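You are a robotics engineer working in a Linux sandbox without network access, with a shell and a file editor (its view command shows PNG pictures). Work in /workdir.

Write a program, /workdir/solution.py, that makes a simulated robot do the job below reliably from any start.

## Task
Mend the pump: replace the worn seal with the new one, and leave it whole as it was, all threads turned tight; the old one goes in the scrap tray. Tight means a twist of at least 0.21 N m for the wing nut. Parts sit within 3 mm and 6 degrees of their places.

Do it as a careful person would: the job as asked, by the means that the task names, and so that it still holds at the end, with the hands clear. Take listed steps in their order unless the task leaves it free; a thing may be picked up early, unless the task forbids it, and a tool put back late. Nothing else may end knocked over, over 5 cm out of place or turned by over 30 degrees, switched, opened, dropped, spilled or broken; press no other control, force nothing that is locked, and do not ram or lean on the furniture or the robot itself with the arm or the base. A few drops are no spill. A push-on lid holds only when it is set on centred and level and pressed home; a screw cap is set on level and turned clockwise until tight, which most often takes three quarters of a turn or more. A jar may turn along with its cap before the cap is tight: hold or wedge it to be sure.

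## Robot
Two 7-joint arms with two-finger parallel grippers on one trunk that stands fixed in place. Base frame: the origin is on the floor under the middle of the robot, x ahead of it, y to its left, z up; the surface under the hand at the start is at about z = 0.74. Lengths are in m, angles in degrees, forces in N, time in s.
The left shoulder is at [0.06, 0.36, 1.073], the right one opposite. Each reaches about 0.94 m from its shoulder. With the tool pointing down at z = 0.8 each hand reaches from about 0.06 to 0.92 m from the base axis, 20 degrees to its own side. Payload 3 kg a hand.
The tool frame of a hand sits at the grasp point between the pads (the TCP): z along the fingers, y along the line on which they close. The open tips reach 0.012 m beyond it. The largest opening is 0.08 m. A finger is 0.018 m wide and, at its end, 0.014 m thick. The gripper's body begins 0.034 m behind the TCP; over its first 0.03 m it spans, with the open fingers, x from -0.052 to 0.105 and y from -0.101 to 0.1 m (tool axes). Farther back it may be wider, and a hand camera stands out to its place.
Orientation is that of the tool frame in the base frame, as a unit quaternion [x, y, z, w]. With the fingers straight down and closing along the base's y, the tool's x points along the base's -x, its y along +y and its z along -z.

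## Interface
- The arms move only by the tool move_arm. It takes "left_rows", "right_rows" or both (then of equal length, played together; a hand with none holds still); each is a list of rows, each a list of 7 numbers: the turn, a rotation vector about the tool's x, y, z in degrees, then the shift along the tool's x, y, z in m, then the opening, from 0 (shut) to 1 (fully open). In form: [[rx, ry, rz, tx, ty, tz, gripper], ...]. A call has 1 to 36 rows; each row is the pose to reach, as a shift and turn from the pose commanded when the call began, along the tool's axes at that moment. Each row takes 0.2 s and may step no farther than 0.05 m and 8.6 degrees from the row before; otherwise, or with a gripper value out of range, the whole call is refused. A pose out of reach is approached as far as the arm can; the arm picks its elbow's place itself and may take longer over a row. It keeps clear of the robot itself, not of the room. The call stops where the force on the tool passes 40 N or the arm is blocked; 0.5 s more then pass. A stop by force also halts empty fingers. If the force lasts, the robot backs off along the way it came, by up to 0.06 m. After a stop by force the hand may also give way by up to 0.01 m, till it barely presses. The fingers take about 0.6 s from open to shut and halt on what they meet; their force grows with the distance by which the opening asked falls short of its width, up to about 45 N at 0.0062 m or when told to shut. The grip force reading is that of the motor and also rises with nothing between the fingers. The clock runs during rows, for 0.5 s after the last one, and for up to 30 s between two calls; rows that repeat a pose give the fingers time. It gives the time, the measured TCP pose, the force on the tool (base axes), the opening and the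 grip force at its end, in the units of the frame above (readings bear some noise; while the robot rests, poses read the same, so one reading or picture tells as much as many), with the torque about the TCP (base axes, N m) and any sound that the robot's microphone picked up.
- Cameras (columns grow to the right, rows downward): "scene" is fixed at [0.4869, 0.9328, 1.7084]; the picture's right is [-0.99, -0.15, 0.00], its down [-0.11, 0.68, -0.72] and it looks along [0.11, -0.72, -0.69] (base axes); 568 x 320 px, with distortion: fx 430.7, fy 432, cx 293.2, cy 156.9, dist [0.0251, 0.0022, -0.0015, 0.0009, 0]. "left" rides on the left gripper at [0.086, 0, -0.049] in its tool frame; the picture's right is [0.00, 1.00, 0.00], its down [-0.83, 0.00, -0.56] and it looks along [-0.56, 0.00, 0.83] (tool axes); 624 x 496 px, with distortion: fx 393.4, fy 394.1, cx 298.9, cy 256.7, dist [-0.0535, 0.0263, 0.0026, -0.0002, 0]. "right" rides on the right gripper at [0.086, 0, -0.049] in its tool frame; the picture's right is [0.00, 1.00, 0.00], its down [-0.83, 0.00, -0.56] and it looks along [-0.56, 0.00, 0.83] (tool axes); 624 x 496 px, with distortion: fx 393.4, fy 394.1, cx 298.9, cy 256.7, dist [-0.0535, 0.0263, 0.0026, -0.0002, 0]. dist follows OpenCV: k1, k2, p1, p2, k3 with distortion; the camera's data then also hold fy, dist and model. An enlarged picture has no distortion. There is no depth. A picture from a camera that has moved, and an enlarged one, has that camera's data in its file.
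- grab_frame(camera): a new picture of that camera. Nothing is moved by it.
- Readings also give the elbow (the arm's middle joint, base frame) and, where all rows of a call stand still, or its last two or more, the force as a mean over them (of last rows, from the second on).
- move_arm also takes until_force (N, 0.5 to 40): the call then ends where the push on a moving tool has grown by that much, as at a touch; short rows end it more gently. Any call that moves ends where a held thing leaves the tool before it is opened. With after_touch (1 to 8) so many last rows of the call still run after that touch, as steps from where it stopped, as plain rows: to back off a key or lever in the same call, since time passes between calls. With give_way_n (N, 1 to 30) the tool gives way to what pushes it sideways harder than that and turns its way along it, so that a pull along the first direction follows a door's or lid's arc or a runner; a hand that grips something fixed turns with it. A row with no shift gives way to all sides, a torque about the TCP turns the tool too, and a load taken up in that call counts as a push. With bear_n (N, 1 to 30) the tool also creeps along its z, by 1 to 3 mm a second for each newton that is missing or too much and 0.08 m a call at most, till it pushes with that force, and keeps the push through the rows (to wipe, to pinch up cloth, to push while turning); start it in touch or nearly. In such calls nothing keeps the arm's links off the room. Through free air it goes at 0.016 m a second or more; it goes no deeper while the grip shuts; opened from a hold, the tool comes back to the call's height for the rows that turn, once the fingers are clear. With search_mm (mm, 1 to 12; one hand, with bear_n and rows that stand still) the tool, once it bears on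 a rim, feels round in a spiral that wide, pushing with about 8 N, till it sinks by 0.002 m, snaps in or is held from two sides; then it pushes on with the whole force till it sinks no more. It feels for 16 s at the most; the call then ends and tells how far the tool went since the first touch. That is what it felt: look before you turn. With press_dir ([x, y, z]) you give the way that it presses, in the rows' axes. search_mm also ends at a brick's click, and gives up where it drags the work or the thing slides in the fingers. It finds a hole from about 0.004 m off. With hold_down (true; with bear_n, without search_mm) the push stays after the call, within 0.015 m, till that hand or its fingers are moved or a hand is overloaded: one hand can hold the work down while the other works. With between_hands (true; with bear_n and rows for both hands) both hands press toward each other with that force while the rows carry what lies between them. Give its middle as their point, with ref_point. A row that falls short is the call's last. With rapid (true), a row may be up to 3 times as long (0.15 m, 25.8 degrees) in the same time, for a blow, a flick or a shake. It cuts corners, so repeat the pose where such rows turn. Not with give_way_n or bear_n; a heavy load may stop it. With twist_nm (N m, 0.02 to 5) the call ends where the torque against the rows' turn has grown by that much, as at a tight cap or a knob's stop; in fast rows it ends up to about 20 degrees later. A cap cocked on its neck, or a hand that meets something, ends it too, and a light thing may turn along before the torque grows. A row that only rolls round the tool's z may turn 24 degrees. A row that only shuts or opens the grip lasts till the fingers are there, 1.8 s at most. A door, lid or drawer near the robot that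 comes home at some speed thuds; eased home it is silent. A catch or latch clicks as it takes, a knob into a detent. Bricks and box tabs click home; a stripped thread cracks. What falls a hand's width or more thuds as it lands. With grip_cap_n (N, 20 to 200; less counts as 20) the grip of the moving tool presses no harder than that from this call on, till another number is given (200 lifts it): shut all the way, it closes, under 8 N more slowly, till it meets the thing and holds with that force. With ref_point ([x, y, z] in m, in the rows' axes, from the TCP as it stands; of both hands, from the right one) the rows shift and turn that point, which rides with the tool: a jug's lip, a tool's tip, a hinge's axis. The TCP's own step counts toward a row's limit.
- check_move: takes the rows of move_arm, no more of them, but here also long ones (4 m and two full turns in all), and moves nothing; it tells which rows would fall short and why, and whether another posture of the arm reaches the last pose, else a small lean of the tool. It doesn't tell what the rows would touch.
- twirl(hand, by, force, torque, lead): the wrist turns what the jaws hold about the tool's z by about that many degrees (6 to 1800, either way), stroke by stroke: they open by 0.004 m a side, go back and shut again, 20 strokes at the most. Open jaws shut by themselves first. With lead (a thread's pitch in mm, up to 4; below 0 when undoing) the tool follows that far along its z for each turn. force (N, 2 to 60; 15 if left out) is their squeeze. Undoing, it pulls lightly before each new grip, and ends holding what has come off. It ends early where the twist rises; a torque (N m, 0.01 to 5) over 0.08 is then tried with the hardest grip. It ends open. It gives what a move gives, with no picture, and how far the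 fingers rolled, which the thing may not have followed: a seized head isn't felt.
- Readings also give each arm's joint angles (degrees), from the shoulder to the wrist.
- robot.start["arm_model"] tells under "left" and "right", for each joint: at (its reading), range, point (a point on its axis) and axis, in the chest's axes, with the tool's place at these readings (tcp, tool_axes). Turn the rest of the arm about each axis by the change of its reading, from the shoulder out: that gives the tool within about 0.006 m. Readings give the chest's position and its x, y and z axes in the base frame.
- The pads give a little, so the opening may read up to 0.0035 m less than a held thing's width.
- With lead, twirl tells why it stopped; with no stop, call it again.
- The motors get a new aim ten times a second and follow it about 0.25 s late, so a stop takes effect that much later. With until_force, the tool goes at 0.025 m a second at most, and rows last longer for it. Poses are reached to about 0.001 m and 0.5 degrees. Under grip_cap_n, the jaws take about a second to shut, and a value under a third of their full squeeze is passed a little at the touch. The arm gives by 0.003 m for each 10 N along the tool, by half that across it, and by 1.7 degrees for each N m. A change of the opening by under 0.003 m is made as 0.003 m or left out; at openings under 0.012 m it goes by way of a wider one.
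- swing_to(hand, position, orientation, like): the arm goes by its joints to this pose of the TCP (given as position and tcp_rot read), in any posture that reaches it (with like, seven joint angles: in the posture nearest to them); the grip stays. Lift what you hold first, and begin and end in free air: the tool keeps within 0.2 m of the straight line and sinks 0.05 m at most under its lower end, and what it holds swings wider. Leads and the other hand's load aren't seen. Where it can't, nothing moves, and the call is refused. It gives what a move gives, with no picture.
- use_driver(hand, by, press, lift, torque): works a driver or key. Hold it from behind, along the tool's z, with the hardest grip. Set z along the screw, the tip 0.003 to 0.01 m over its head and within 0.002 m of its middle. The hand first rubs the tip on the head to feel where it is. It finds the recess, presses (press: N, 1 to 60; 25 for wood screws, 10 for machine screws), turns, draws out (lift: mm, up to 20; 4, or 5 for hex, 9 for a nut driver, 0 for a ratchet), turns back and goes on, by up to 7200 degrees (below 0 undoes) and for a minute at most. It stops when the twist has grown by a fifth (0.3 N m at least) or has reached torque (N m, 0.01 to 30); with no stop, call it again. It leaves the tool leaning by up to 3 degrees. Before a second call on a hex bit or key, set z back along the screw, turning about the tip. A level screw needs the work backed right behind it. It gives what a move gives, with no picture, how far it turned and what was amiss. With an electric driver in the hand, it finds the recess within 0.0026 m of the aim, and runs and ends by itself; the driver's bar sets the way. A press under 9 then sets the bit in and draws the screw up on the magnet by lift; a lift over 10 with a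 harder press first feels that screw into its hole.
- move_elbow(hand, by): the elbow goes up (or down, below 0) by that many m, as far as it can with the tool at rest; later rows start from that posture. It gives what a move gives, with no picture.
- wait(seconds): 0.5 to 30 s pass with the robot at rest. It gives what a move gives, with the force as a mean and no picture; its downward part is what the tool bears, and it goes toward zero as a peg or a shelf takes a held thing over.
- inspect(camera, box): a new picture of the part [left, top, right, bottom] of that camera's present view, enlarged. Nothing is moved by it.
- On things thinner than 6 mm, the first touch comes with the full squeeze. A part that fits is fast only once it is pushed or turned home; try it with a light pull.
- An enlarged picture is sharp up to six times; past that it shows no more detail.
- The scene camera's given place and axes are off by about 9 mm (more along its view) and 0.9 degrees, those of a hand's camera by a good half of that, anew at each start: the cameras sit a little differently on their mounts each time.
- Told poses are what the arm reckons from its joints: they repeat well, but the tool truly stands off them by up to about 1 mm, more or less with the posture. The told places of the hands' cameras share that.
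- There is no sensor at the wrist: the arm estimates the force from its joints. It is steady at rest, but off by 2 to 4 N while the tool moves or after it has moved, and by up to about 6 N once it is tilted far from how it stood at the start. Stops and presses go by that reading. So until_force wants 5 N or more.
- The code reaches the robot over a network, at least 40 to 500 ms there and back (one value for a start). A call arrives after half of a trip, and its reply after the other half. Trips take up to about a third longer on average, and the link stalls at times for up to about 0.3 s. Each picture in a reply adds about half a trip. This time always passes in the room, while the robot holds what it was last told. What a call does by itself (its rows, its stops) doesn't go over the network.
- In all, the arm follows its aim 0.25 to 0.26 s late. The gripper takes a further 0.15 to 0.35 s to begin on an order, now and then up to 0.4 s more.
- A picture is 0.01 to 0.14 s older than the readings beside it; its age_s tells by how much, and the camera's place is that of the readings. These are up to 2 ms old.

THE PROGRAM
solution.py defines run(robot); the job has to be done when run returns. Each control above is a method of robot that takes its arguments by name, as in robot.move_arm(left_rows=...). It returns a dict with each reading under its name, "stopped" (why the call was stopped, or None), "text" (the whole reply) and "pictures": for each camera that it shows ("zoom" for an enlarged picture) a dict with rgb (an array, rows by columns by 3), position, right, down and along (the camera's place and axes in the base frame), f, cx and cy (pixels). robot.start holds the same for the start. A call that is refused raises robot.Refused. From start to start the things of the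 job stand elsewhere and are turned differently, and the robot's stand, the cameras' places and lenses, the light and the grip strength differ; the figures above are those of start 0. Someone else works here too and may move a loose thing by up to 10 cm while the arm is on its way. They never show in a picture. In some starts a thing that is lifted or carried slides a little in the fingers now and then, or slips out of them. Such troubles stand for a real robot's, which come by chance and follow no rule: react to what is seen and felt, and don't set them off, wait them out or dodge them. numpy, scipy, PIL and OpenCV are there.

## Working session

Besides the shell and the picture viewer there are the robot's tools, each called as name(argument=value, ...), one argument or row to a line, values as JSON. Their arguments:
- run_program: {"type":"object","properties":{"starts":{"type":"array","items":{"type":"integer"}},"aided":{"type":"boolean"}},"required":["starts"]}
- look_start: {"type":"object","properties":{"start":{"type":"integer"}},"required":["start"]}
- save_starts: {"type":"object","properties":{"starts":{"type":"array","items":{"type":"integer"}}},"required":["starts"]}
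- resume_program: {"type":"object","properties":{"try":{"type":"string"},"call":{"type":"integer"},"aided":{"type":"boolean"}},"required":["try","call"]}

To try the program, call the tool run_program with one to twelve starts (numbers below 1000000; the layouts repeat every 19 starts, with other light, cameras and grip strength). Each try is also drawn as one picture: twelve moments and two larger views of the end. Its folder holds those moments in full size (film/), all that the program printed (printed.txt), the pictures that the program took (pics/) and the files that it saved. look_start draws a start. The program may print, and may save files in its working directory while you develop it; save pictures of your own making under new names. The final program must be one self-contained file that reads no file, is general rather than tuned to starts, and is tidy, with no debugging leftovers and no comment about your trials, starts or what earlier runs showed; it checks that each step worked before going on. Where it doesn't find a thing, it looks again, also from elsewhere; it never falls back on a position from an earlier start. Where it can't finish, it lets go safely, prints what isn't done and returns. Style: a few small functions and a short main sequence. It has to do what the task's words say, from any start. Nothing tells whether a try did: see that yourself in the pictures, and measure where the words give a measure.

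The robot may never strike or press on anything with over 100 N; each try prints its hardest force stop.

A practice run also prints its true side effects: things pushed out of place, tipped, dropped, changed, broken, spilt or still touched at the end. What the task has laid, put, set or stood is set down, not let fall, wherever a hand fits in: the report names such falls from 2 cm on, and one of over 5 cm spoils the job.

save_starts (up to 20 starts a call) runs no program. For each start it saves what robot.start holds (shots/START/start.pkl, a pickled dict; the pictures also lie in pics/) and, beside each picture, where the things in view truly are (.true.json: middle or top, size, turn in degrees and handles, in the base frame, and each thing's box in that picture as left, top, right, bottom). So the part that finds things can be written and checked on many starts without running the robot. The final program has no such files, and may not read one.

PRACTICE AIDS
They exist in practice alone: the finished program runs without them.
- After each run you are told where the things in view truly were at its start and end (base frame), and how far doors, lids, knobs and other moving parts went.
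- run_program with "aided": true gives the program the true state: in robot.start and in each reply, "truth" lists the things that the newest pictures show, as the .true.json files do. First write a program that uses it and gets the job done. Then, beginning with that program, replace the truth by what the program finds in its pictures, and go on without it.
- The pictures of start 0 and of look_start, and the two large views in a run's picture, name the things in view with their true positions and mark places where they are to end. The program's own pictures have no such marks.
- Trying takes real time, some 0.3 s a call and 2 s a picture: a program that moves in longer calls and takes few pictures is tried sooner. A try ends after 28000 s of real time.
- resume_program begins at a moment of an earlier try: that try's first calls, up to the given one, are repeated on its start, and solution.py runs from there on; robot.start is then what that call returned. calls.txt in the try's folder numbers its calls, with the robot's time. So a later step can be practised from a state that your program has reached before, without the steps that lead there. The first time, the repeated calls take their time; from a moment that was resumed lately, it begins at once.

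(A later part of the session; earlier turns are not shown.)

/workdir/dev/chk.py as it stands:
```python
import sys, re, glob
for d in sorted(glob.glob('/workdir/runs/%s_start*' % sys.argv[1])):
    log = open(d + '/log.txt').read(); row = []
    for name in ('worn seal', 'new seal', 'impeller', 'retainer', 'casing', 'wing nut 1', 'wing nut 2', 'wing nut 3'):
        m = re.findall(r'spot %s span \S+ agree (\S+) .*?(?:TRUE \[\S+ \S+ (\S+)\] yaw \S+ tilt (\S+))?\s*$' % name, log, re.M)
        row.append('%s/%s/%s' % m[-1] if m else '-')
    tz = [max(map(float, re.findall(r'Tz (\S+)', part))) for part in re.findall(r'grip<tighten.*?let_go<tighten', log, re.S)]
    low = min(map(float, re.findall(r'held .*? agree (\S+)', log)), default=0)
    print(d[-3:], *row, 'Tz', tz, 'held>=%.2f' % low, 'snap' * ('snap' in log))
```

run_program(
  starts=[497,498,499,500,501,502,503,504,505,506],
  aided=true,
)

```text
start 497: the program ran to its end; ended at 1094 s after 435 calls; force stops 0; side effects: none; picture: runs/061_start497/film.png
truly, at the start (base frame, m): new seal middle [0.814, 0.094, 0.747], turned 124.0 degrees; three eared casing middle [0.676, 0.11, 0.823], turned -90.0 degrees; impeller retainer middle [0.675, 0.11, 0.828], turned -90.0 degrees; wing nut middle [0.726, 0.11, 0.826], turned -90.0 degrees; wing nut middle [0.653, 0.156, 0.826], turned -90.0 degrees; wing nut middle [0.653, 0.064, 0.826], turned -90.0 degrees; scrap top [0.57, -0.021, 0.744], turned -33.0 degrees; scrap tray middle [0.57, -0.021, 0.751], turned -33.0 degrees; leaflet middle [0.957, -0.015, 0.873], turned -94.0 degrees
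truly, at the end (base frame, m): new seal middle [0.814, 0.094, 0.747], turned 124.0 degrees; vaned impeller middle [0.675, 0.11, 0.812], turned -91.0 degrees; three eared casing middle [0.522, 0.286, 0.774], turned 100.0 degrees; impeller retainer middle [0.675, 0.11, 0.828], turned -90.0 degrees; wing nut middle [0.656, 0.289, 0.748], turned -19.0 degrees; wing nut middle [0.495, 0.15, 0.748], turned -19.0 degrees; wing nut middle [0.496, 0.07, 0.748], turned -20.0 degrees; scrap top [0.57, -0.021, 0.744], turned -33.0 degrees
121 inject casing at row 3 of 19 [0.6   0.211 0.853] 
124 Trying again: the casing left the fingers
154 found casing [534. 269. 776.] tilt 131 in 30 calls TRUE [0.533, 0.27, 0.774] yaw 134.0 tilt 131
165 Trying again: the fingers missed the casing
182 found casing [534. 259. 775.] tilt 131 in 17 calls TRUE [0.532, 0.259, 0.774] yaw 119.0 tilt 131
190 Trying again: the fingers missed the casing
208 found casing [528. 249. 775.] tilt 131 in 18 calls TRUE [0.526, 0.249, 0.774] yaw 104.0 tilt 131
220 Trying again: the casing left the fingers
271 found casing [524. 265. 775.] tilt 131 in 51 calls TRUE [0.523, 0.266, 0.774] yaw 102.0 tilt 131
281 Trying again: the casing left the fingers
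315 found casing [524. 269. 775.] tilt 131 in 34 calls TRUE [0.522, 0.269, 0.774] yaw 99.0 tilt 131
324 Trying again: the casing left the fingers
338 found casing [531. 279. 775.] tilt 131 in 14 calls TRUE [0.53, 0.279, 0.774] yaw 96.0 tilt 131
346 Trying again: the fingers missed the casing
362 found casing [531. 279. 774.] tilt 131 in 16 calls TRUE [0.529, 0.279, 0.774] yaw 96.0 tilt 131
373 Trying again: the fingers missed the casing
395 found casing [525. 280. 775.] tilt 131 in 22 calls TRUE [0.523, 0.281, 0.774] yaw 103.0 tilt 131
404 Trying again: the casing left the fingers
425 found casing [524. 285. 775.] tilt 131 in 21 calls TRUE [0.523, 0.285, 0.774] yaw 100.0 tilt 131
433 Trying again: the fingers missed the casing
433 Stopped because too many troubles with the casing. Not done: remove casing; remove retainer; remove impeller; scrap worn seal; slide_on new seal; slide_on impeller; press_on retainer; slide_on casing; screw_on wing nut 3; screw_on wing nut 2; screw_on wing nut 1

start 498: the program ran to its end; ended at 1140 s after 436 calls; force stops 0; side effects: none; picture: runs/061_start498/film.png
truly, at the start (base frame, m): new seal middle [0.691, -0.028, 0.747], turned 32.0 degrees; three eared casing middle [0.676, 0.16, 0.823], turned -90.0 degrees; wing nut middle [0.726, 0.16, 0.826], turned -90.0 degrees; wing nut middle [0.653, 0.206, 0.826], turned -90.0 degrees; wing nut middle [0.653, 0.114, 0.826], turned -90.0 degrees; scrap top [0.548, 0.119, 0.744], turned 92.0 degrees; scrap tray middle [0.548, 0.119, 0.751], turned 92.0 degrees
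truly, at the end (base frame, m): three eared casing middle [0.676, 0.16, 0.823], turned -89.0 degrees; wing nut middle [0.726, 0.16, 0.826], turned -23.0 degrees; wing nut middle [0.653, 0.206, 0.826], turned 37.0 degrees; wing nut middle [0.653, 0.114, 0.826], turned 27.0 degrees; scrap top [0.548, 0.119, 0.744], turned 92.0 degrees
179 inject new seal at row 0 of 14 [0.685 0.035 0.804] 
182 Trying again: the new seal left the fingers
208 found new seal [692. -26. 748.] tilt 0 in 26 calls TRUE [0.691, -0.027, 0.747] yaw 32.0 tilt 0
434 The pump is mended and the worn seal is in the tray.

start 499: the program ran to its end; ended at 922 s after 482 calls; force stops 10, the hardest at 50 N; side effects: none; picture: runs/061_start499/film.png
truly, at the start (base frame, m): new seal middle [0.511, 0.159, 0.747], turned 53.0 degrees; three eared casing middle [0.626, 0.21, 0.823], turned -90.0 degrees; impeller retainer middle [0.625, 0.21, 0.828], turned -90.0 degrees; wing nut middle [0.676, 0.21, 0.826], turned -90.0 degrees; wing nut middle [0.603, 0.256, 0.826], turned -90.0 degrees; wing nut middle [0.603, 0.164, 0.826], turned -90.0 degrees; scrap top [0.62, -0.009, 0.744], turned 46.0 degrees; scrap tray middle [0.62, -0.009, 0.751], turned 46.0 degrees
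truly, at the end (base frame, m): new seal middle [0.511, 0.159, 0.747], turned 53.0 degrees; three eared casing middle [0.626, 0.211, 0.823], turned -90.0 degrees; impeller retainer middle [0.625, 0.21, 0.828], turned -90.0 degrees; wing nut middle [0.605, 0.39, 0.748], turned -20.0 degrees; wing nut middle [0.445, 0.25, 0.748], turned -20.0 degrees; wing nut middle [0.603, 0.164, 0.832], turned 41.0 degrees; scrap top [0.62, -0.009, 0.744], turned 46.0 degrees
83 inject wing nut 2 at row 0 of 17 [0.561 0.144 0.822] 
86 Trying again: the wing nut 2 left the fingers
127 found wing nut 2 [445. 249. 748.] tilt 0 in 41 calls TRUE [0.445, 0.25, 0.748] yaw -20.0 tilt 0
163 Trying again: the casing is stuck
188 found casing [626. 211. 822.] tilt 0 in 25 calls TRUE [0.626, 0.21, 0.823] yaw -90.0 tilt 0
197 Trying again: the casing is stuck
223 found casing [625. 210. 823.] tilt 0 in 26 calls TRUE [0.625, 0.21, 0.823] yaw -90.0 tilt 0
232 Trying again: the casing is stuck
259 found casing [626. 211. 823.] tilt 0 in 27 calls TRUE [0.626, 0.211, 0.823] yaw -90.0 tilt 0
268 Trying again: the casing is stuck
293 found casing [626. 210. 823.] tilt 0 in 25 calls TRUE [0.626, 0.211, 0.823] yaw -90.0 tilt 0
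302 Trying again: the casing is stuck
328 found casing [626. 210. 823.] tilt 0 in 26 calls TRUE [0.626, 0.21, 0.823] yaw -91.0 tilt 0
337 Trying again: the casing is stuck
363 found casing [626. 210. 823.] tilt 0 in 26 calls TRUE [0.626, 0.21, 0.823] yaw -90.0 tilt 0
372 Trying again: the casing is stuck
397 found casing [626. 210. 823.] tilt 0 in 25 calls TRUE [0.626, 0.21, 0.823] yaw -90.0 tilt 0
406 Trying again: the casing is stuck
434 found casing [626. 211. 823.] tilt 0 in 28 calls TRUE [0.625, 0.21, 0.823] yaw -90.0 tilt 0
443 Trying again: the casing is stuck
471 found casing [627. 210. 822.] tilt 0 in 28 calls TRUE [0.626, 0.21, 0.823] yaw -90.0 tilt 0
480 Trying again: the casing is stuck
480 Stopped because too many troubles with the casing. Not done: remove casing; remove retainer; remove impeller; scrap worn seal; slide_on new seal; slide_on impeller; press_on retainer; slide_on casing; screw_on wing nut 3; screw_on wing nut 2; screw_on wing nut 1

start 500: the program ran to its end; ended at 1139 s after 469 calls; force stops 0; side effects: none; picture: runs/061_start500/film.png
truly, at the start (base frame, m): new seal middle [0.67, 0.148, 0.747], turned -25.0 degrees; three eared casing middle [0.626, 0.06, 0.823], turned -90.0 degrees; wing nut middle [0.676, 0.06, 0.826], turned -90.0 degrees; wing nut middle [0.603, 0.106, 0.826], turned -90.0 degrees; wing nut middle [0.603, 0.014, 0.826], turned -90.0 degrees; scrap top [0.602, -0.1, 0.744], turned -124.0 degrees; scrap tray middle [0.602, -0.1, 0.751], turned -124.0 degrees
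truly, at the end (base frame, m): new seal middle [0.625, 0.06, 0.796], turned 46.0 degrees; three eared casing middle [0.625, 0.06, 0.823], turned -90.0 degrees; wing nut middle [0.676, 0.06, 0.826], turned -40.0 degrees; wing nut middle [0.603, 0.106, 0.826], turned 39.0 degrees; wing nut middle [0.603, 0.014, 0.826], turned 26.0 degrees; worn seal middle [0.601, -0.1, 0.751], turned -102.0 degrees; scrap top [0.602, -0.1, 0.744], turned -124.0 degrees
148 inject impeller at row 4 of 16 [0.515 0.126 0.795] 
151 Trying again: the impeller left the fingers
190 found impeller [495. 105. 749.] tilt 179 in 39 calls TRUE [0.495, 0.105, 0.749] yaw -88.0 tilt 180
220 found impeller [446. 180. 748.] tilt 0 in 16 calls TRUE [0.446, 0.18, 0.749] yaw -105.0 tilt 0
467 The pump is mended and the worn seal is in the tray.

start 501: the program ran to its end; ended at 1736 s after 762 calls; force stops 0; side effects: none; picture: runs/061_start501/film.png
truly, at the start (base frame, m): new seal middle [0.772, 0.233, 0.747], turned 15.0 degrees; three eared casing middle [0.726, 0.11, 0.823], turned -90.0 degrees; wing nut middle [0.776, 0.11, 0.826], turned -90.0 degrees; wing nut middle [0.703, 0.156, 0.826], turned -90.0 degrees; wing nut middle [0.703, 0.064, 0.826], turned -90.0 degrees; scrap top [0.785, -0.14, 0.744], turned -90.0 degrees; scrap tray middle [0.785, -0.14, 0.751], turned -90.0 degrees
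truly, at the end (base frame, m): new seal middle [0.725, 0.11, 0.796], turned 94.0 degrees; three eared casing middle [0.726, 0.11, 0.823], turned -89.0 degrees; wing nut middle [0.776, 0.11, 0.826], turned -37.0 degrees; wing nut middle [0.703, 0.156, 0.826], turned -141.0 degrees; wing nut middle [0.703, 0.064, 0.826], turned 27.0 degrees; worn seal middle [0.786, -0.139, 0.751], turned -94.0 degrees; scrap top [0.785, -0.14, 0.744], turned -90.0 degrees
149 inject impeller at row 1 of 15 [0.674 0.208 0.859] 
152 Trying again: the impeller left the fingers
188 found impeller [713. 133. 837.] tilt 1 in 36 calls TRUE [0.713, 0.133, 0.838] yaw -91.0 tilt 2
221 inject worn seal at row 1 of 19 [0.578 0.028 0.783] 
224 Trying again: the worn seal left the fingers
249 found worn seal [492.  96. 746.] tilt 0 in 25 calls TRUE [0.493, 0.096, 0.747] yaw -99.0 tilt 0
272 inject new seal at row 7 of 12 [0.724 0.11  0.857] 
275 Trying again: the new seal left the fingers
308 found new seal [697. 106. 799.] tilt 180 in 33 calls 
332 found new seal [481. 108. 751.] tilt 90 in 12 calls TRUE [0.483, 0.108, 0.751] yaw -65.0 tilt 90
358 found new seal [484. 112. 746.] tilt 0 in 14 calls TRUE [0.485, 0.111, 0.747] yaw 103.0 tilt 0
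398 inject retainer at row 7 of 15 [0.704 0.12  0.855] 
401 Trying again: the retainer left the fingers
428 found retainer [645. 149. 748.] tilt 91 in 27 calls TRUE [0.646, 0.149, 0.749] yaw -92.0 tilt 90
452 found retainer [547. 206. 746.] tilt 0 in 13 calls TRUE [0.548, 0.205, 0.747] yaw -101.0 tilt 0
483 inject casing at row 1 of 18 [ 0.642 -0.031  0.814] 
486 Trying again: the casing left the fingers
511 found casing [627. -56. 771.] tilt 0 in 25 calls TRUE [0.629, -0.056, 0.771] yaw -89.0 tilt 0
639 inject wing nut 1 at row 14 of 19 [0.702 0.155 0.851] 
642 Trying again: the wing nut 1 left the fingers
678 found wing nut 1 [682. 154. 754.] tilt 1 in 36 calls TRUE [0.683, 0.155, 0.754] yaw 68.0 tilt 0
706 found wing nut 1 [542. 169. 748.] tilt 0 in 15 calls TRUE [0.543, 0.169, 0.748] yaw -130.0 tilt 0
760 The pump is mended and the worn seal is in the tray.

start 502: the program ran to its end; ended at 1512 s after 704 calls; force stops 0; side effects: none; picture: runs/061_start502/film.png
truly, at the start (base frame, m): new seal middle [0.677, -0.128, 0.747], turned 56.0 degrees; three eared casing middle [0.726, 0.01, 0.823], turned -90.0 degrees; impeller retainer middle [0.725, 0.01, 0.828], turned -90.0 degrees; wing nut middle [0.776, 0.01, 0.826], turned -90.0 degrees; wing nut middle [0.703, 0.056, 0.826], turned -90.0 degrees; wing nut middle [0.703, -0.036, 0.826], turned -90.0 degrees; scrap top [0.785, -0.24, 0.744], turned -90.0 degrees; scrap tray middle [0.785, -0.24, 0.751], turned -90.0 degrees
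truly, at the end (base frame, m): new seal middle [0.725, 0.009, 0.796], turned 94.0 degrees; three eared casing middle [0.726, 0.01, 0.823], turned -90.0 degrees; impeller retainer middle [0.725, 0.01, 0.828], turned -96.0 degrees; wing nut middle [0.776, 0.01, 0.826], turned -60.0 degrees; wing nut middle [0.703, 0.056, 0.826], turned 42.0 degrees; wing nut middle [0.703, -0.036, 0.826], turned -147.0 degrees; worn seal middle [0.785, -0.239, 0.751], turned 29.0 degrees; scrap top [0.785, -0.24, 0.744], turned -90.0 degrees
83 inject wing nut 2 at row 4 of 17 [ 0.617 -0.034  0.789] 
86 Trying again: the wing nut 2 left the fingers
121 found wing nut 2 [532. -20. 745.] tilt 91 in 35 calls TRUE [0.533, -0.019, 0.746] yaw 135.0 tilt 90
149 found wing nut 2 [522. -31. 747.] tilt 0 in 16 calls TRUE [0.523, -0.031, 0.748] yaw -110.0 tilt 0
211 inject impeller at row 3 of 17 [ 0.624 -0.046  0.803] 
214 Trying again: the impeller left the fingers
249 found impeller [589. -45. 749.] tilt 178 in 35 calls TRUE [0.59, -0.044, 0.749] yaw -24.0 tilt 180
273 found impeller [ 481. -113.  748.] tilt 0 in 13 calls TRUE [0.48, -0.113, 0.749] yaw 65.0 tilt 0
282 inject worn seal at row 1 of 15 [ 0.664 -0.08   0.849] 
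285 Trying again: the worn seal left the fingers
316 found worn seal [715.  -8. 797.] tilt 0 in 31 calls TRUE [0.716, -0.008, 0.799] yaw 70.0 tilt 180
342 inject new seal at row 1 of 12 [ 0.697 -0.07   0.853] 
345 Trying again: the new seal left the fingers
375 found new seal [ 684. -112.  746.] tilt 0 in 30 calls TRUE [0.685, -0.112, 0.747] yaw 49.0 tilt 0
415 inject retainer at row 9 of 17 [0.702 0.009 0.854] 
418 Trying again: the retainer left the fingers
506 found retainer [571.   5. 745.] tilt 0 in 88 calls TRUE [0.572, 0.006, 0.747] yaw -100.0 tilt 0
702 The pump is mended and the worn seal is in the tray.

start 503: the program ran to its end; ended at 1055 s after 450 calls; force stops 0; side effects: none; picture: runs/061_start503/film.png
truly, at the start (base frame, m): new seal middle [0.667, 0.271, 0.747], turned -58.0 degrees; three eared casing middle [0.626, 0.11, 0.823], turned -90.0 degrees; impeller retainer middle [0.625, 0.11, 0.828], turned -90.0 degrees; wing nut middle [0.676, 0.11, 0.826], turned -90.0 degrees; wing nut middle [0.603, 0.156, 0.826], turned -90.0 degrees; wing nut middle [0.603, 0.064, 0.826], turned -90.0 degrees; scrap top [0.613, -0.048, 0.744], turned 125.0 degrees; scrap tray middle [0.613, -0.048, 0.751], turned 125.0 degrees; leaflet middle [0.888, -0.016, 0.873], turned -93.0 degrees
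truly, at the end (base frame, m): new seal middle [0.625, 0.109, 0.796], turned -63.0 degrees; three eared casing middle [0.626, 0.11, 0.823], turned -90.0 degrees; impeller retainer middle [0.625, 0.11, 0.828], turned -92.0 degrees; wing nut middle [0.676, 0.11, 0.826], turned -34.0 degrees; wing nut middle [0.603, 0.156, 0.826], turned 52.0 degrees; wing nut middle [0.603, 0.064, 0.826], turned 20.0 degrees; worn seal middle [0.612, -0.047, 0.751], turned -123.0 degrees; scrap top [0.613, -0.048, 0.744], turned 125.0 degrees
151 inject impeller at row 0 of 17 [0.559 0.051 0.86 ] 
154 Trying again: the impeller left the fingers
192 found impeller [625. 110. 811.] tilt 1 in 38 calls TRUE [0.625, 0.11, 0.812] yaw -91.0 tilt 0
448 The pump is mended and the worn seal is in the tray.

start 504: the program ran to its end; ended at 1754 s after 688 calls; force stops 0; side effects: none; picture: runs/061_start504/film.png
truly, at the start (base frame, m): new seal middle [0.543, -0.045, 0.747], turned 39.0 degrees; three eared casing middle [0.726, 0.06, 0.823], turned -90.0 degrees; wing nut middle [0.776, 0.06, 0.826], turned -90.0 degrees; wing nut middle [0.703, 0.106, 0.826], turned -90.0 degrees; wing nut middle [0.703, 0.014, 0.826], turned -90.0 degrees; scrap top [0.749, -0.166, 0.744], turned 164.0 degrees; scrap tray middle [0.749, -0.166, 0.751], turned 164.0 degrees
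truly, at the end (base frame, m): new seal middle [0.543, -0.045, 0.747], turned 39.0 degrees; three eared casing middle [0.726, 0.06, 0.823], turned -90.0 degrees; wing nut middle [0.765, 0.086, 0.764], turned -57.0 degrees; wing nut middle [0.545, 0.1, 0.748], turned -20.0 degrees; wing nut middle [0.545, 0.02, 0.748], turned -20.0 degrees; scrap top [0.749, -0.166, 0.744], turned 164.0 degrees
109 inject wing nut 3 at row 3 of 15 [0.729 0.18  0.83 ] thud
112 Trying again: the wing nut 3 left the fingers
163 found wing nut 3 [765.  86. 765.] tilt 0 in 51 calls TRUE [0.765, 0.086, 0.764] yaw -57.0 tilt 0
163 Trying again: no hand can get at the wing nut 3
234 found wing nut 3 [765.  86. 765.] tilt 0 in 71 calls TRUE [0.765, 0.086, 0.764] yaw -57.0 tilt 0
234 Trying again: no hand can get at the wing nut 3
299 found wing nut 3 [765.  86. 765.] tilt 0 in 65 calls TRUE [0.765, 0.086, 0.764] yaw -57.0 tilt 0
299 Trying again: no hand can get at the wing nut 3
365 found wing nut 3 [765.  86. 765.] tilt 0 in 66 calls TRUE [0.765, 0.086, 0.764] yaw -57.0 tilt 0
365 Trying again: no hand can get at the wing nut 3
429 found wing nut 3 [765.  86. 764.] tilt 0 in 64 calls TRUE [0.765, 0.086, 0.764] yaw -57.0 tilt 0
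429 Trying again: no hand can get at the wing nut 3
502 found wing nut 3 [765.  86. 764.] tilt 1 in 73 calls TRUE [0.765, 0.086, 0.764] yaw -57.0 tilt 0
502 Trying again: no hand can get at the wing nut 3
564 found wing nut 3 [765.  86. 765.] tilt 1 in 62 calls TRUE [0.765, 0.086, 0.764] yaw -57.0 tilt 0
564 Trying again: no hand can get at the wing nut 3
626 found wing nut 3 [765.  86. 765.] tilt 1 in 62 calls TRUE [0.765, 0.086, 0.764] yaw -57.0 tilt 0
626 Trying again: no hand can get at the wing nut 3
686 found wing nut 3 [765.  86. 765.] tilt 0 in 60 calls TRUE [0.765, 0.086, 0.764] yaw -57.0 tilt 0
686 Trying again: no hand can get at the wing nut 3
686 Stopped because too many troubles with the wing nut 3. Not done: remove wing nut 3; remove casing; remove retainer; remove impeller; scrap worn seal; slide_on new seal; slide_on impeller; press_on retainer; slide_on casing; screw_on wing nut 3; screw_on wing nut 2; screw_on wing nut 1

start 505: the program ran to its end; ended at 1523 s after 595 calls; force stops 0; side effects: none; picture: runs/061_start505/film.png
truly, at the start (base frame, m): new seal middle [0.657, 0.157, 0.747], turned 103.0 degrees; three eared casing middle [0.726, 0.01, 0.823], turned -90.0 degrees; impeller retainer middle [0.725, 0.01, 0.828], turned -90.0 degrees; wing nut middle [0.776, 0.01, 0.826], turned -90.0 degrees; wing nut middle [0.703, 0.056, 0.826], turned -90.0 degrees; wing nut middle [0.703, -0.036, 0.826], turned -90.0 degrees; scrap top [0.601, -0.11, 0.744], turned -14.0 degrees; scrap tray middle [0.601, -0.11, 0.751], turned -14.0 degrees
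truly, at the end (base frame, m): new seal middle [0.725, 0.01, 0.796], turned 131.0 degrees; three eared casing middle [0.726, 0.01, 0.823], turned -90.0 degrees; impeller retainer middle [0.725, 0.01, 0.828], turned -144.0 degrees; wing nut middle [0.776, 0.01, 0.826], turned -40.0 degrees; wing nut middle [0.703, 0.056, 0.826], turned 42.0 degrees; wing nut middle [0.703, -0.036, 0.826], turned 30.0 degrees; worn seal middle [0.601, -0.113, 0.751], turned -97.0 degrees; scrap top [0.601, -0.11, 0.744], turned -14.0 degrees
110 inject wing nut 3 at row 5 of 15 [0.734 0.156 0.817] 
113 Trying again: the wing nut 3 left the fingers
128 found wing nut 3 [750.  90. 748.] tilt 0 in 15 calls TRUE [0.75, 0.09, 0.748] yaw 1.0 tilt 0
200 inject new seal at row 9 of 14 [0.724 0.01  0.858] 
203 Trying again: the new seal left the fingers
234 found new seal [705.  55. 799.] tilt 1 in 31 calls TRUE [0.705, 0.056, 0.799] yaw 87.0 tilt 0
264 Trying again: the impeller is not where it was
276 found impeller [609. 151. 749.] tilt 0 in 12 calls TRUE [0.609, 0.151, 0.749] yaw -92.0 tilt 0
300 inject retainer at row 10 of 18 [0.703 0.004 0.856] 
303 Trying again: the retainer left the fingers
338 found retainer [659.  13. 756.] tilt 85 in 35 calls TRUE [0.659, 0.014, 0.755] yaw -154.0 tilt 86
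371 found retainer [511. -73. 749.] tilt 90 in 20 calls TRUE [0.511, -0.073, 0.749] yaw -141.0 tilt 90
401 found retainer [501. -90. 746.] tilt 0 in 19 calls TRUE [0.501, -0.089, 0.747] yaw -145.0 tilt 0
593 The pump is mended and the worn seal is in the tray.

start 506: the program ran to its end; ended at 1263 s after 529 calls; force stops 0; side effects: none; picture: runs/061_start506/film.png
truly, at the start (base frame, m): new seal middle [0.655, -0.117, 0.747], turned -174.0 degrees; three eared casing middle [0.676, 0.01, 0.823], turned -90.0 degrees; impeller retainer middle [0.675, 0.01, 0.828], turned -90.0 degrees; wing nut middle [0.726, 0.01, 0.826], turned -90.0 degrees; wing nut middle [0.653, 0.056, 0.826], turned -90.0 degrees; wing nut middle [0.653, -0.036, 0.826], turned -90.0 degrees; scrap top [0.735, -0.24, 0.744], turned -90.0 degrees; scrap tray middle [0.735, -0.24, 0.751], turned -90.0 degrees; leaflet middle [0.947, 0.014, 0.873], turned -87.0 degrees
truly, at the end (base frame, m): new seal middle [0.675, 0.01, 0.796], turned -136.0 degrees; three eared casing middle [0.676, 0.01, 0.823], turned -90.0 degrees; impeller retainer middle [0.675, 0.01, 0.828], turned -93.0 degrees; wing nut middle [0.726, 0.01, 0.826], turned -31.0 degrees; wing nut middle [0.653, 0.056, 0.826], turned 46.0 degrees; wing nut middle [0.653, -0.036, 0.826], turned 30.0 degrees; worn seal middle [0.737, -0.238, 0.751], turned -86.0 degrees; scrap top [0.735, -0.24, 0.744], turned -90.0 degrees
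149 inject impeller at row 3 of 15 [0.618 0.123 0.812] 
152 Trying again: the impeller left the fingers
181 found impeller [609. 128. 749.] tilt 179 in 29 calls TRUE [0.609, 0.129, 0.749] yaw 129.0 tilt 180
202 found impeller [494. 195. 749.] tilt 0 in 10 calls TRUE [0.494, 0.195, 0.749] yaw 27.0 tilt 0
223 inject worn seal at row 8 of 19 [ 0.661 -0.177  0.786] 
226 Trying again: the worn seal left the fingers
253 found worn seal [ 596. -121.  747.] tilt 0 in 27 calls TRUE [0.594, -0.121, 0.747] yaw -86.0 tilt 0
330 inject casing at row 4 of 20 [ 0.568 -0.078  0.833] 
333 Trying again: the casing left the fingers
360 found casing [ 508. -122.  771.] tilt 0 in 27 calls TRUE [0.509, -0.122, 0.771] yaw -92.0 tilt 0
527 The pump is mended and the worn seal is in the tray.
```

```bash
cd /workdir/dev; python3 chk.py 061
```

```text
497 - 0.84/0.747/0 - - 0.65/0.774/131 0.66/0.748/0 0.68/0.748/0 0.66/0.748/0 Tz [] held>=0.00 
498 0.71/0.751/0 0.83/0.796/0 0.63/0.812/0 0.63/0.828/0 0.58/0.823/0 0.59/0.826/0 0.64/0.826/0 0.58/0.826/0 Tz [0.64, 0.65, 0.61] held>=0.48 snap
499 - 0.83/0.747/0 - - 0.57/0.823/0 0.64/0.748/0 0.71/0.826/0 0.58/0.748/0 Tz [] held>=0.00 
500 0.78/0.751/0 0.86/0.796/0 0.69/0.812/0 0.77/0.828/0 0.64/0.823/0 0.62/0.826/0 0.67/0.826/0 0.54/0.826/0 Tz [0.56, 0.62, 0.69] held>=0.48 snap
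501 0.74/0.751/0 0.84/0.796/0 0.54/0.812/0 0.75/0.828/0 0.58/0.823/0 0.64/0.826/0 0.59/0.826/0 0.60/0.826/0 Tz [0.72, 0.6, 0.57] held>=0.47 snap
502 0.70/0.751/180 0.83/0.796/0 0.67/0.812/0 0.79/0.828/0 0.56/0.823/0 0.57/0.826/0 0.63/0.826/0 0.58/0.826/0 Tz [0.78, 0.66, 0.71] held>=0.48 snap
503 0.73/0.751/0 0.81/0.796/0 0.66/0.812/0 0.74/0.828/0 0.55/0.823/0 0.65/0.826/0 0.66/0.826/0 0.55/0.826/0 Tz [0.79, 0.58, 0.59] held>=0.48 snap
504 - 0.40/0.747/0 - - - 0.60/0.748/0 0.60/0.748/0 0.70/0.826/0 Tz [] held>=0.00 
505 0.62/0.751/0 0.80/0.796/0 0.62/0.812/0 0.72/0.828/0 0.57/0.823/0 0.61/0.826/0 0.64/0.826/0 0.57/0.826/0 Tz [0.94, 0.68, 0.95] held>=0.48 snap
506 0.72/0.751/0 0.81/0.796/0 0.66/0.812/0 0.74/0.828/0 0.58/0.823/0 0.63/0.826/0 0.64/0.826/0 0.55/0.826/0 Tz [0.7, 0.71, 0.76] held>=0.49 snap
```

```bash
cd /workdir/dev; ls; cat build.sh; wc -l p[1-4]*.py; sed -n 1,200p p4_job.py
```

```text
ba.py
build.sh
chk.py
d1.py
d2.py
dims.py
e1.py
held.py
hunts
inj.py
lib.py
mont.py
mounts.pkl
old
old1
p1_vision.py
p2_arm.py
p3_bench.py
p4_job.py
p9_log.py
replay.py
resume.sh
spots.py
t1.py
t2.py
t3.py
t4.py
t5.py
t6.py
t7.py
t_cache.py
t_ends.py
t_ends2.py
t_ends3.py
t_ends4.py
t_extract.py
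t_find.py
t_find2.py
t_flip.py
t_hard.py
t_held.py
t_hunts.py
t_reg.py
t_reg2.py
t_reg3.py
t_reg4.py
t_rim.py
t_rim2.py
t_rim3.py
t_rim4.py
t_rim5.py
t_rim6.py
t_show.py
t_survey.py
t_tiles.py
t_tint.py
t_vane.py
t_vane2.py
t_vane3.py
t_vane4.py
t_vane5.py
tape.py
v_tmp.py
vis0.py
x1.py
x2.py
x3.py
x4.py
#!/bin/bash
cd /workdir/dev; cat p1_vision.py p2_arm.py p3_bench.py p4_job.py "$@" > ../solution.py; python3 -m pyflakes ../solution.py 2>/dev/null; python3 -c "exec(open('/workdir/solution.py').read()); make_things()"; wc -l ../solution.py
  466 p1_vision.py
  189 p2_arm.py
  312 p3_bench.py
  362 p4_job.py
 1329 total


# Getting to know the bench

def find_pump(bench):
    """The pump, as pictures from three places agree on it: a drawing on the leaflet may pass for it in one."""
    left, pump = bench.left, replace(bench.pump, shape=WHOLE_PUMP, symmetry=90, pose=upright(0.65, 0.1, bench.height))
    for places in (((0.38, 0.3), (0.38, 0.0), (0.54, 0.1)), ((0.48, -0.08), (0.48, 0.28), (0.46, 0.1))):
        bench.views = []
        for x, y in places:
            bench.travel(left, np.array([x, y, 1.1, 0, 0, 0]))
            bench.views.insert(0, left.look())
        bench.wood = np.median(bench.views[0].log, axis=(0, 1))
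        for view in bench.views:
            find = replace(pump, pose=search(view, pump, 0.35, bench.wood)[1])
            scores, poses = zip(*(search(each, find, 0.035) for each in bench.views))
            if np.mean(scores) > 0.27:
                return replace(pump, pose=poses[0])
    raise Lost('the pump is nowhere to be seen')


def feel_height(left, pump):
    """The height of the bench, from a touch on the top of the pump."""
    top = np.array([*carry(pump.pose, (0, 0, max(pump.shape.tops) + TIP)), 0, 0, 20])
    left.go(shifted(top, z=0.012), opening=0.022)
    if left.lower(shifted(top, z=-0.015), 5):
        raise Trouble('the top of the pump cannot be felt')
    height = left.read('position')[2] - TIP - max(pump.shape.tops)
    left.go(shifted(top, z=0.05))
    return height


def calibrate_left(bench, pump):
    """Fit the pump's pose and the left camera's mount to pictures of the pump from all round."""
    left, views = bench.left, []
    for x, y, z, yaw in ((-0.06, -0.13, 0.32, 0), (-0.06, 0.13, 0.32, 0), (-0.03, 0.03, 0.2, 70), (-0.04, 0, 0.2, 0),
                         (0, -0.03, 0.2, -80), (0, 0, 0.21, -170), (0, 0, 0.16, -110), (0, 0, 0.16, 20)):
        left.move([*(pump.pose[:3, 3] + (x, y, z)), 0, 0, yaw])
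        views.append(left.look(pump.middle, 0.2 if z > 0.3 else 0.09))
    pump.pose = triangulate(views, pump, 0.025, 0.004, (0, 1, 5), calibrate=True)
    pump.pose = max((pump.pose @ upright(yaw=turn) for turn in range(0, 360, 90)),
                    key=lambda pose: agreement(views, replace(pump, pose=pose)))
    if agreement(views, pump) < SEEN:
        raise Trouble('the pictures do not show the pump clearly')
    pump.pose[2, 3] = bench.height = feel_height(left, pump)
    pump.pose = triangulate(views, pump, 0.025, 0.004, (0, 1, 5), calibrate=True)
    bench.views += views[:2]
    for each in (left, *bench.views):
        each.mount = views[0].mount


def calibrate_right(bench, pump):
    views = []
    for x, y, yaw in ((-0.05, -0.17, 80), (-0.14, -0.1, 50), (-0.14, -0.1, 15)):
        bench.travel(bench.right, np.array([*(pump.pose[:3, 3] + (x, y, 0.22)), 0, 0, yaw]))
        views.append(bench.right.look(pump.middle, 0.11))
    triangulate(views, pump, 0.025, 0.004, (), calibrate=True)
    bench.right.mount = views[0].mount


def survey(bench):
    pump = find_pump(bench)
    calibrate_left(bench, pump)
    bench.pump.pose = pump.pose
    for part in bench.things.values():
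        if part.seat is not None and part.name != 'new seal':
            part.pose = bench.seat(part)
    for name, ahead in (('leaflet', 0.15), ('tray', 0), ('new seal', 0)):
        thing = bench.things[name]
        thing.pose = upright(*pump.pose[:3, 3] + (ahead, 0, 0))
        for view in bench.views:
            view.blockers = [*map(replace, bench.others(thing)), *view.blockers[-2:]]
        seen, pose = max((spot(view, thing, 0.33, bench.wood) for view in bench.views[:1] + bench.views[3:]),
                         key=lambda find: find[0])
        if seen > SEEN:
            thing.pose = pose
        else:
            hunt(bench, thing)
    calibrate_right(bench, pump)


# Taking the pump apart

def over(part, yaw, height=0.0):
    """The aim at which a part is gripped from straight above, or one that much higher."""
    return np.array([*carry(part.pose, (0, 0, part.grip + height)), 0, 0, yaw])


def wing_yaw(nut, least):
    """The yaw, from the least one on, at which the fingers lie along a nut's wings."""
    return least + (yaw_of(nut.pose) - least) % 180


def seated(bench, part):
    """Whether the left camera shows a part at its place in the pump."""
    seat = bench.seat(part)
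    part.pose = seat @ upright(yaw=yaw_of(between(seat, part.pose)))
    return bench.sight(bench.left, part, 0.004) and np.linalg.norm(part.pose[:3, 3] - seat[:3, 3]) < 0.002


def stroke_end(nut):
    """The higher yaw of a nut's strokes: there the fingers open past the casing's neck, not against it."""
    outward = np.degrees(np.arctan2(nut.seat[1, 3], nut.seat[0, 3]))
    return np.clip((outward + 60) % 180 - 60, -20, 80)


def stroke(start, yaw):
    """Steps that turn a nut to a yaw and follow its thread."""
    end = shifted(start, z=PITCH * (yaw - start[5]) / 360, yaw=yaw - start[5])
    return [(aim, 0) for aim in line(start, end, turn=22.5)]


def regrip(start, yaw, gap):
    """Steps that let go of a nut, swing back over its wings and shut on it again at another yaw."""
    end = shifted(start, yaw=yaw - start[5])
    swing = [shifted(start, z=0.018), *line(shifted(start, z=0.018), shifted(end, z=0.018), turn=22.5)]
    return [(start, 0)] + [(aim, gap) for aim in (start, *swing, swing[-1], end, end)] + [(end, 0)]


def comes_along(arm, steps):
    """Run steps and then pull a little. Tells whether the hand rose, or what it holds is fast."""
    pulled = shifted(steps[-1][0], z=0.0045)
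    if not arm.play(steps + [(pulled, 0)]):
        raise Trouble(f'the {arm.load.name} jams: {arm.reply["stopped"]}')
    return arm.read('position')[2] > pulled[2] - 0.0015


def unscrew(bench, nut):
    left, end, seat = bench.left, stroke_end(nut), bench.seat(nut)
    bench.travel(left, over(nut, wing_yaw(nut, end - 200), HOVER), nut.opening)
    bench.sight(left, nut)
    take(bench, nut, left, over(nut, wing_yaw(nut, end - 200)), nut.opening)
    steps = [(shifted(left.aim, *(seat[:2, 3] - left.aim[:2])), 0)]
    for _ in range(20):
        steps += stroke(steps[-1][0], end)
        if steps[-1][0][2] < seat[2, 3] + nut.grip + THREAD - 0.0005:
            left.play(steps)
        elif comes_along(left, steps):
            return
        steps = regrip(steps[-1][0], end - 180, nut.opening)
    left.let_go(nut)
    raise Trouble(f'the {nut.name} does not come off')


def lift(bench, height):
    """Draw the left hand's load up its shaft or studs, till its foot is at a height over the bench."""
    left, part = bench.left, bench.left.load
    if not left.move(shifted(left.aim, z=bench.height + height + part.grip - left.aim[2]), step=0.004):
        left.let_go(part)
        raise Trouble(f'the {part.name} is stuck')


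def pull_off(bench, part):
    take(bench, part, bench.left, over(part, -20), part.opening)
    lift(bench, 0.1)


def prise_off(bench, impeller):
    """Lift the impeller off the shaft's hexagon, and rock it till the seal that clings under it lets go."""
    left = bench.left
    seals = [seal for seal in bench.others() if seal.shape is SEAL and bench.on_pump(seal)]
    take(bench, impeller, left, over(impeller, -20), impeller.opening)
    for angle in (12, 14, 16):
        lift(bench, 0.084)
        pivot = upright(z=impeller.grip - 0.003)
        rocks = [pivot @ frame(turn=(turn, 0, 0)) @ np.linalg.inv(pivot) for turn in (angle, -angle)]
        left.move(*(left.aim_for(tool_pose(left.aim) @ rock) for rock in rocks), left.aim, turn=4)
        lift(bench, 0.103)
        if all(seated(bench, seal) for seal in seals):
            return
    lift(bench, 0.064)
    left.let_go(impeller)
    raise Trouble('the seal does not let go of the impeller')


def remove(bench, part):
    """Get a part off the pump and onto the bench."""
    if bench.on_pump(part):
        {NUT: unscrew, IMPELLER: prise_off}.get(part.shape, pull_off)(bench, part)
        park(bench, bench.left, bench.left)
    elif not bench.stands(part) or bench.pump.distance(part.middle) < 0.03 + part.shape.radius:
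        park(bench, pick(bench, part, bench.left)[0], bench.left)


def in_tray(tray, thing):
    return np.all(np.abs(carry(np.linalg.inv(tray.pose), thing.middle)) < (0.044, 0.033, 0.02))


def scrap(bench, seal):
    tray = bench.things['tray']
    if in_tray(tray, seal):
        return
    arm = bench.left if bench.left.reaches(np.array([*tray.middle + (0.02, 0, 0), 0, 0, 0])) else bench.right
    if bench.on_pump(seal):
        pull_off(bench, seal)
        if arm is bench.right:
            park(bench, bench.left, arm)
    if not arm.load:
        fetch(bench, arm, seal, squarely=False)
    set_down(bench, arm, carry(tray.pose, sorted(grid(0.015, 0.015) + (0, 0, 0.004), key=np.linalg.norm)), tray)
```

```bash
cd /workdir/dev; sed -n 200,362p p4_job.py
```

```text
    set_down(bench, arm, carry(tray.pose, sorted(grid(0.015, 0.015) + (0, 0, 0.004), key=np.linalg.norm)), tray)
    if not bench.sight(arm, tray, 0.015):
        hunt(bench, tray)
    if not in_tray(tray, seal):
        raise Trouble(f'the {seal.name} is not in the tray')


# Putting it together

def seating(bench, part, yaw):
    """The aim, as near to a yaw as the part allows, at which the left hand holds it on its seat."""
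    aims = [bench.left.aim_for(bench.seat(part) @ upright(yaw=turn) @ np.linalg.inv(bench.left.hold))
            for turn in range(0, 360, {IMPELLER: 60, COVER: 360}.get(part.shape, 1))]
    return min(aims, key=lambda aim: abs(aim[5] - yaw))


def bring(bench, part, height, yaw=-20):
    """Fetch a part and hold it over its seat, its foot at a height over the bench. Gives the aim that seats it."""
    left = bench.left
    if bench.on_pump(part):
        remove(bench, part)
    fetch(bench, left, part)
    bench.travel(left, shifted(seating(bench, part, yaw), z=height - part.seat[2, 3]))
    left.check_hold()
    aim = seating(bench, part, yaw)
    left.settle(shifted(aim, z=height - part.seat[2, 3]))
    return aim


def leave(bench, part):
    """Let go of a part in the pump, and see that it sits at its place."""
    part.pose = bench.left.pose() @ bench.left.hold
    bench.left.let_go(part)
    if not seated(bench, part):
        raise Trouble(f'the {part.name} is not in its place')


def ease_on(bench, part):
    """Lower a part onto its seat. Where it catches on an edge, try a little to each side, the near one first."""
    left = bench.left
    aim = bring(bench, part, 0.101)
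    for x, y, _ in ((0, 0, 0), *-ring(0.0008, 0, sides=5)):
        left.move(shifted(aim, x, y, left.read('position')[2] - aim[2] + 0.001))
        left.lower(shifted(aim, x, y), 14)
        if left.read('position')[2] < aim[2] + 0.004:
            return
    raise Trouble(f'the {part.name} does not go down to its seat')


def slide_on(bench, part):
    ease_on(bench, part)
    leave(bench, part)


def press_on(bench, part):
    """Push a part onto its seat, harder and harder, till it is heard to snap home."""
    left = bench.left
    left.sounds = ''
    ease_on(bench, part)
    aim = left.aim
    for depth in np.arange(0.004, 0.026, 0.0015):
        if 'snap' in left.sounds or not left.move(shifted(aim, z=-depth), step=0.002):
            break
    left.move(aim)
    if 'snap' not in left.sounds:
        raise Trouble(f'the {part.name} does not snap home')
    leave(bench, part)


def run_down(left, nut, steps, bottom):
    """Turn a nut stroke by stroke till the twist rises near the bottom of its thread, or twice in one stroke."""
    for _ in range(16):
        start, end = steps[-1][0], steps[-1][0][5]
        left.play(regrip(start, end + 180, nut.opening))
        steps = stroke(left.aim, end)
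        if not left.play(steps, twist_nm=0.35):
            if steps[-1][0][2] < bottom or not left.play(stroke(left.aim, end), twist_nm=0.35):
                return


def tighten(bench, nut):
    """Take a nut by its wings and turn it till the twist is well over what is asked, or prises the fingers apart."""
    left = bench.left
    for _ in range(3):
        aim = over(nut, wing_yaw(nut, -100), 0.009)
        left.settle(backed(aim, 0.02))
        left.lower(aim)
        prised, tight = left.grip(0) + 0.0012, False
        enough = max(0, left.read('wrist_torque')[2]) + TIGHT
        while left.aim[5] > -195 and not tight:
            left.move(shifted(left.aim, yaw=-5))
            tight = left.read('wrist_torque')[2] > enough or left.read('finger_gap') > prised
        nut.pose = bench.seat(nut) @ upright(yaw=left.aim[5])
        left.let_go(nut)
        if tight and seated(bench, nut):
            return
    raise Trouble(f'the {nut.name} does not get tight')


def screw_on(bench, nut):
    left = bench.left
    home = bring(bench, nut, 0.098, stroke_end(nut))
    start = shifted(home, z=THREAD - 0.0002)
    left.lower(start, 10)
    steps = stroke(start, start[5] - 180)
    if comes_along(left, steps):
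        raise Trouble(f'the {nut.name} does not take the thread')
    run_down(left, nut, steps, home[2] + 0.0005)
    leave(bench, nut)
    tighten(bench, nut)


# The job

def persist(step, bench, part):
    """Do a step. After a trouble put down what is held, look for the part and begin the step again."""
    for attempt in range(10):
        try:
            for arm in (bench.left, bench.right):
                if arm.load:
                    park(bench, arm, bench.left)
            if attempt:
                hunt(bench, part)
            return step(bench, part)
        except Lost:
            raise
        except Trouble as trouble:
            print('Trying again:', trouble)
    raise Trouble(f'too many troubles with the {part.name}')


def withdraw(bench):
    """Put down whatever is still held, and take both hands away."""
    for arm in (bench.left, bench.right):
        with suppress(Trouble):
            if arm.load:
                park(bench, arm, arm)
        with suppress(Trouble):
            if arm.load:
                arm.lower(shifted(arm.aim, z=bench.height - arm.aim[2]))
                arm.let_go(arm.load)
        with suppress(Trouble):
            bench.travel(arm, arm.home)


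NUTS = ['wing nut 1', 'wing nut 2', 'wing nut 3']
STEPS = [*((remove, name) for name in (*NUTS, 'casing', 'retainer', 'impeller')), (scrap, 'worn seal'),
         (slide_on, 'new seal'), (slide_on, 'impeller'), (press_on, 'retainer'), (slide_on, 'casing'),
         *((screw_on, name) for name in reversed(NUTS))]


def run(robot):
    bench, steps = Bench(robot), list(STEPS)
    try:
        survey(bench)
        while steps:
            step, name = steps[0]
            persist(step, bench, bench.things[name])
            steps.pop(0)
        print('The pump is mended and the worn seal is in the tray.')
    except Trouble as trouble:
        print(f'Stopped because {trouble}. Not done:', '; '.join(f'{step.__name__} {name}' for step, name in steps))
    withdraw(bench)
```

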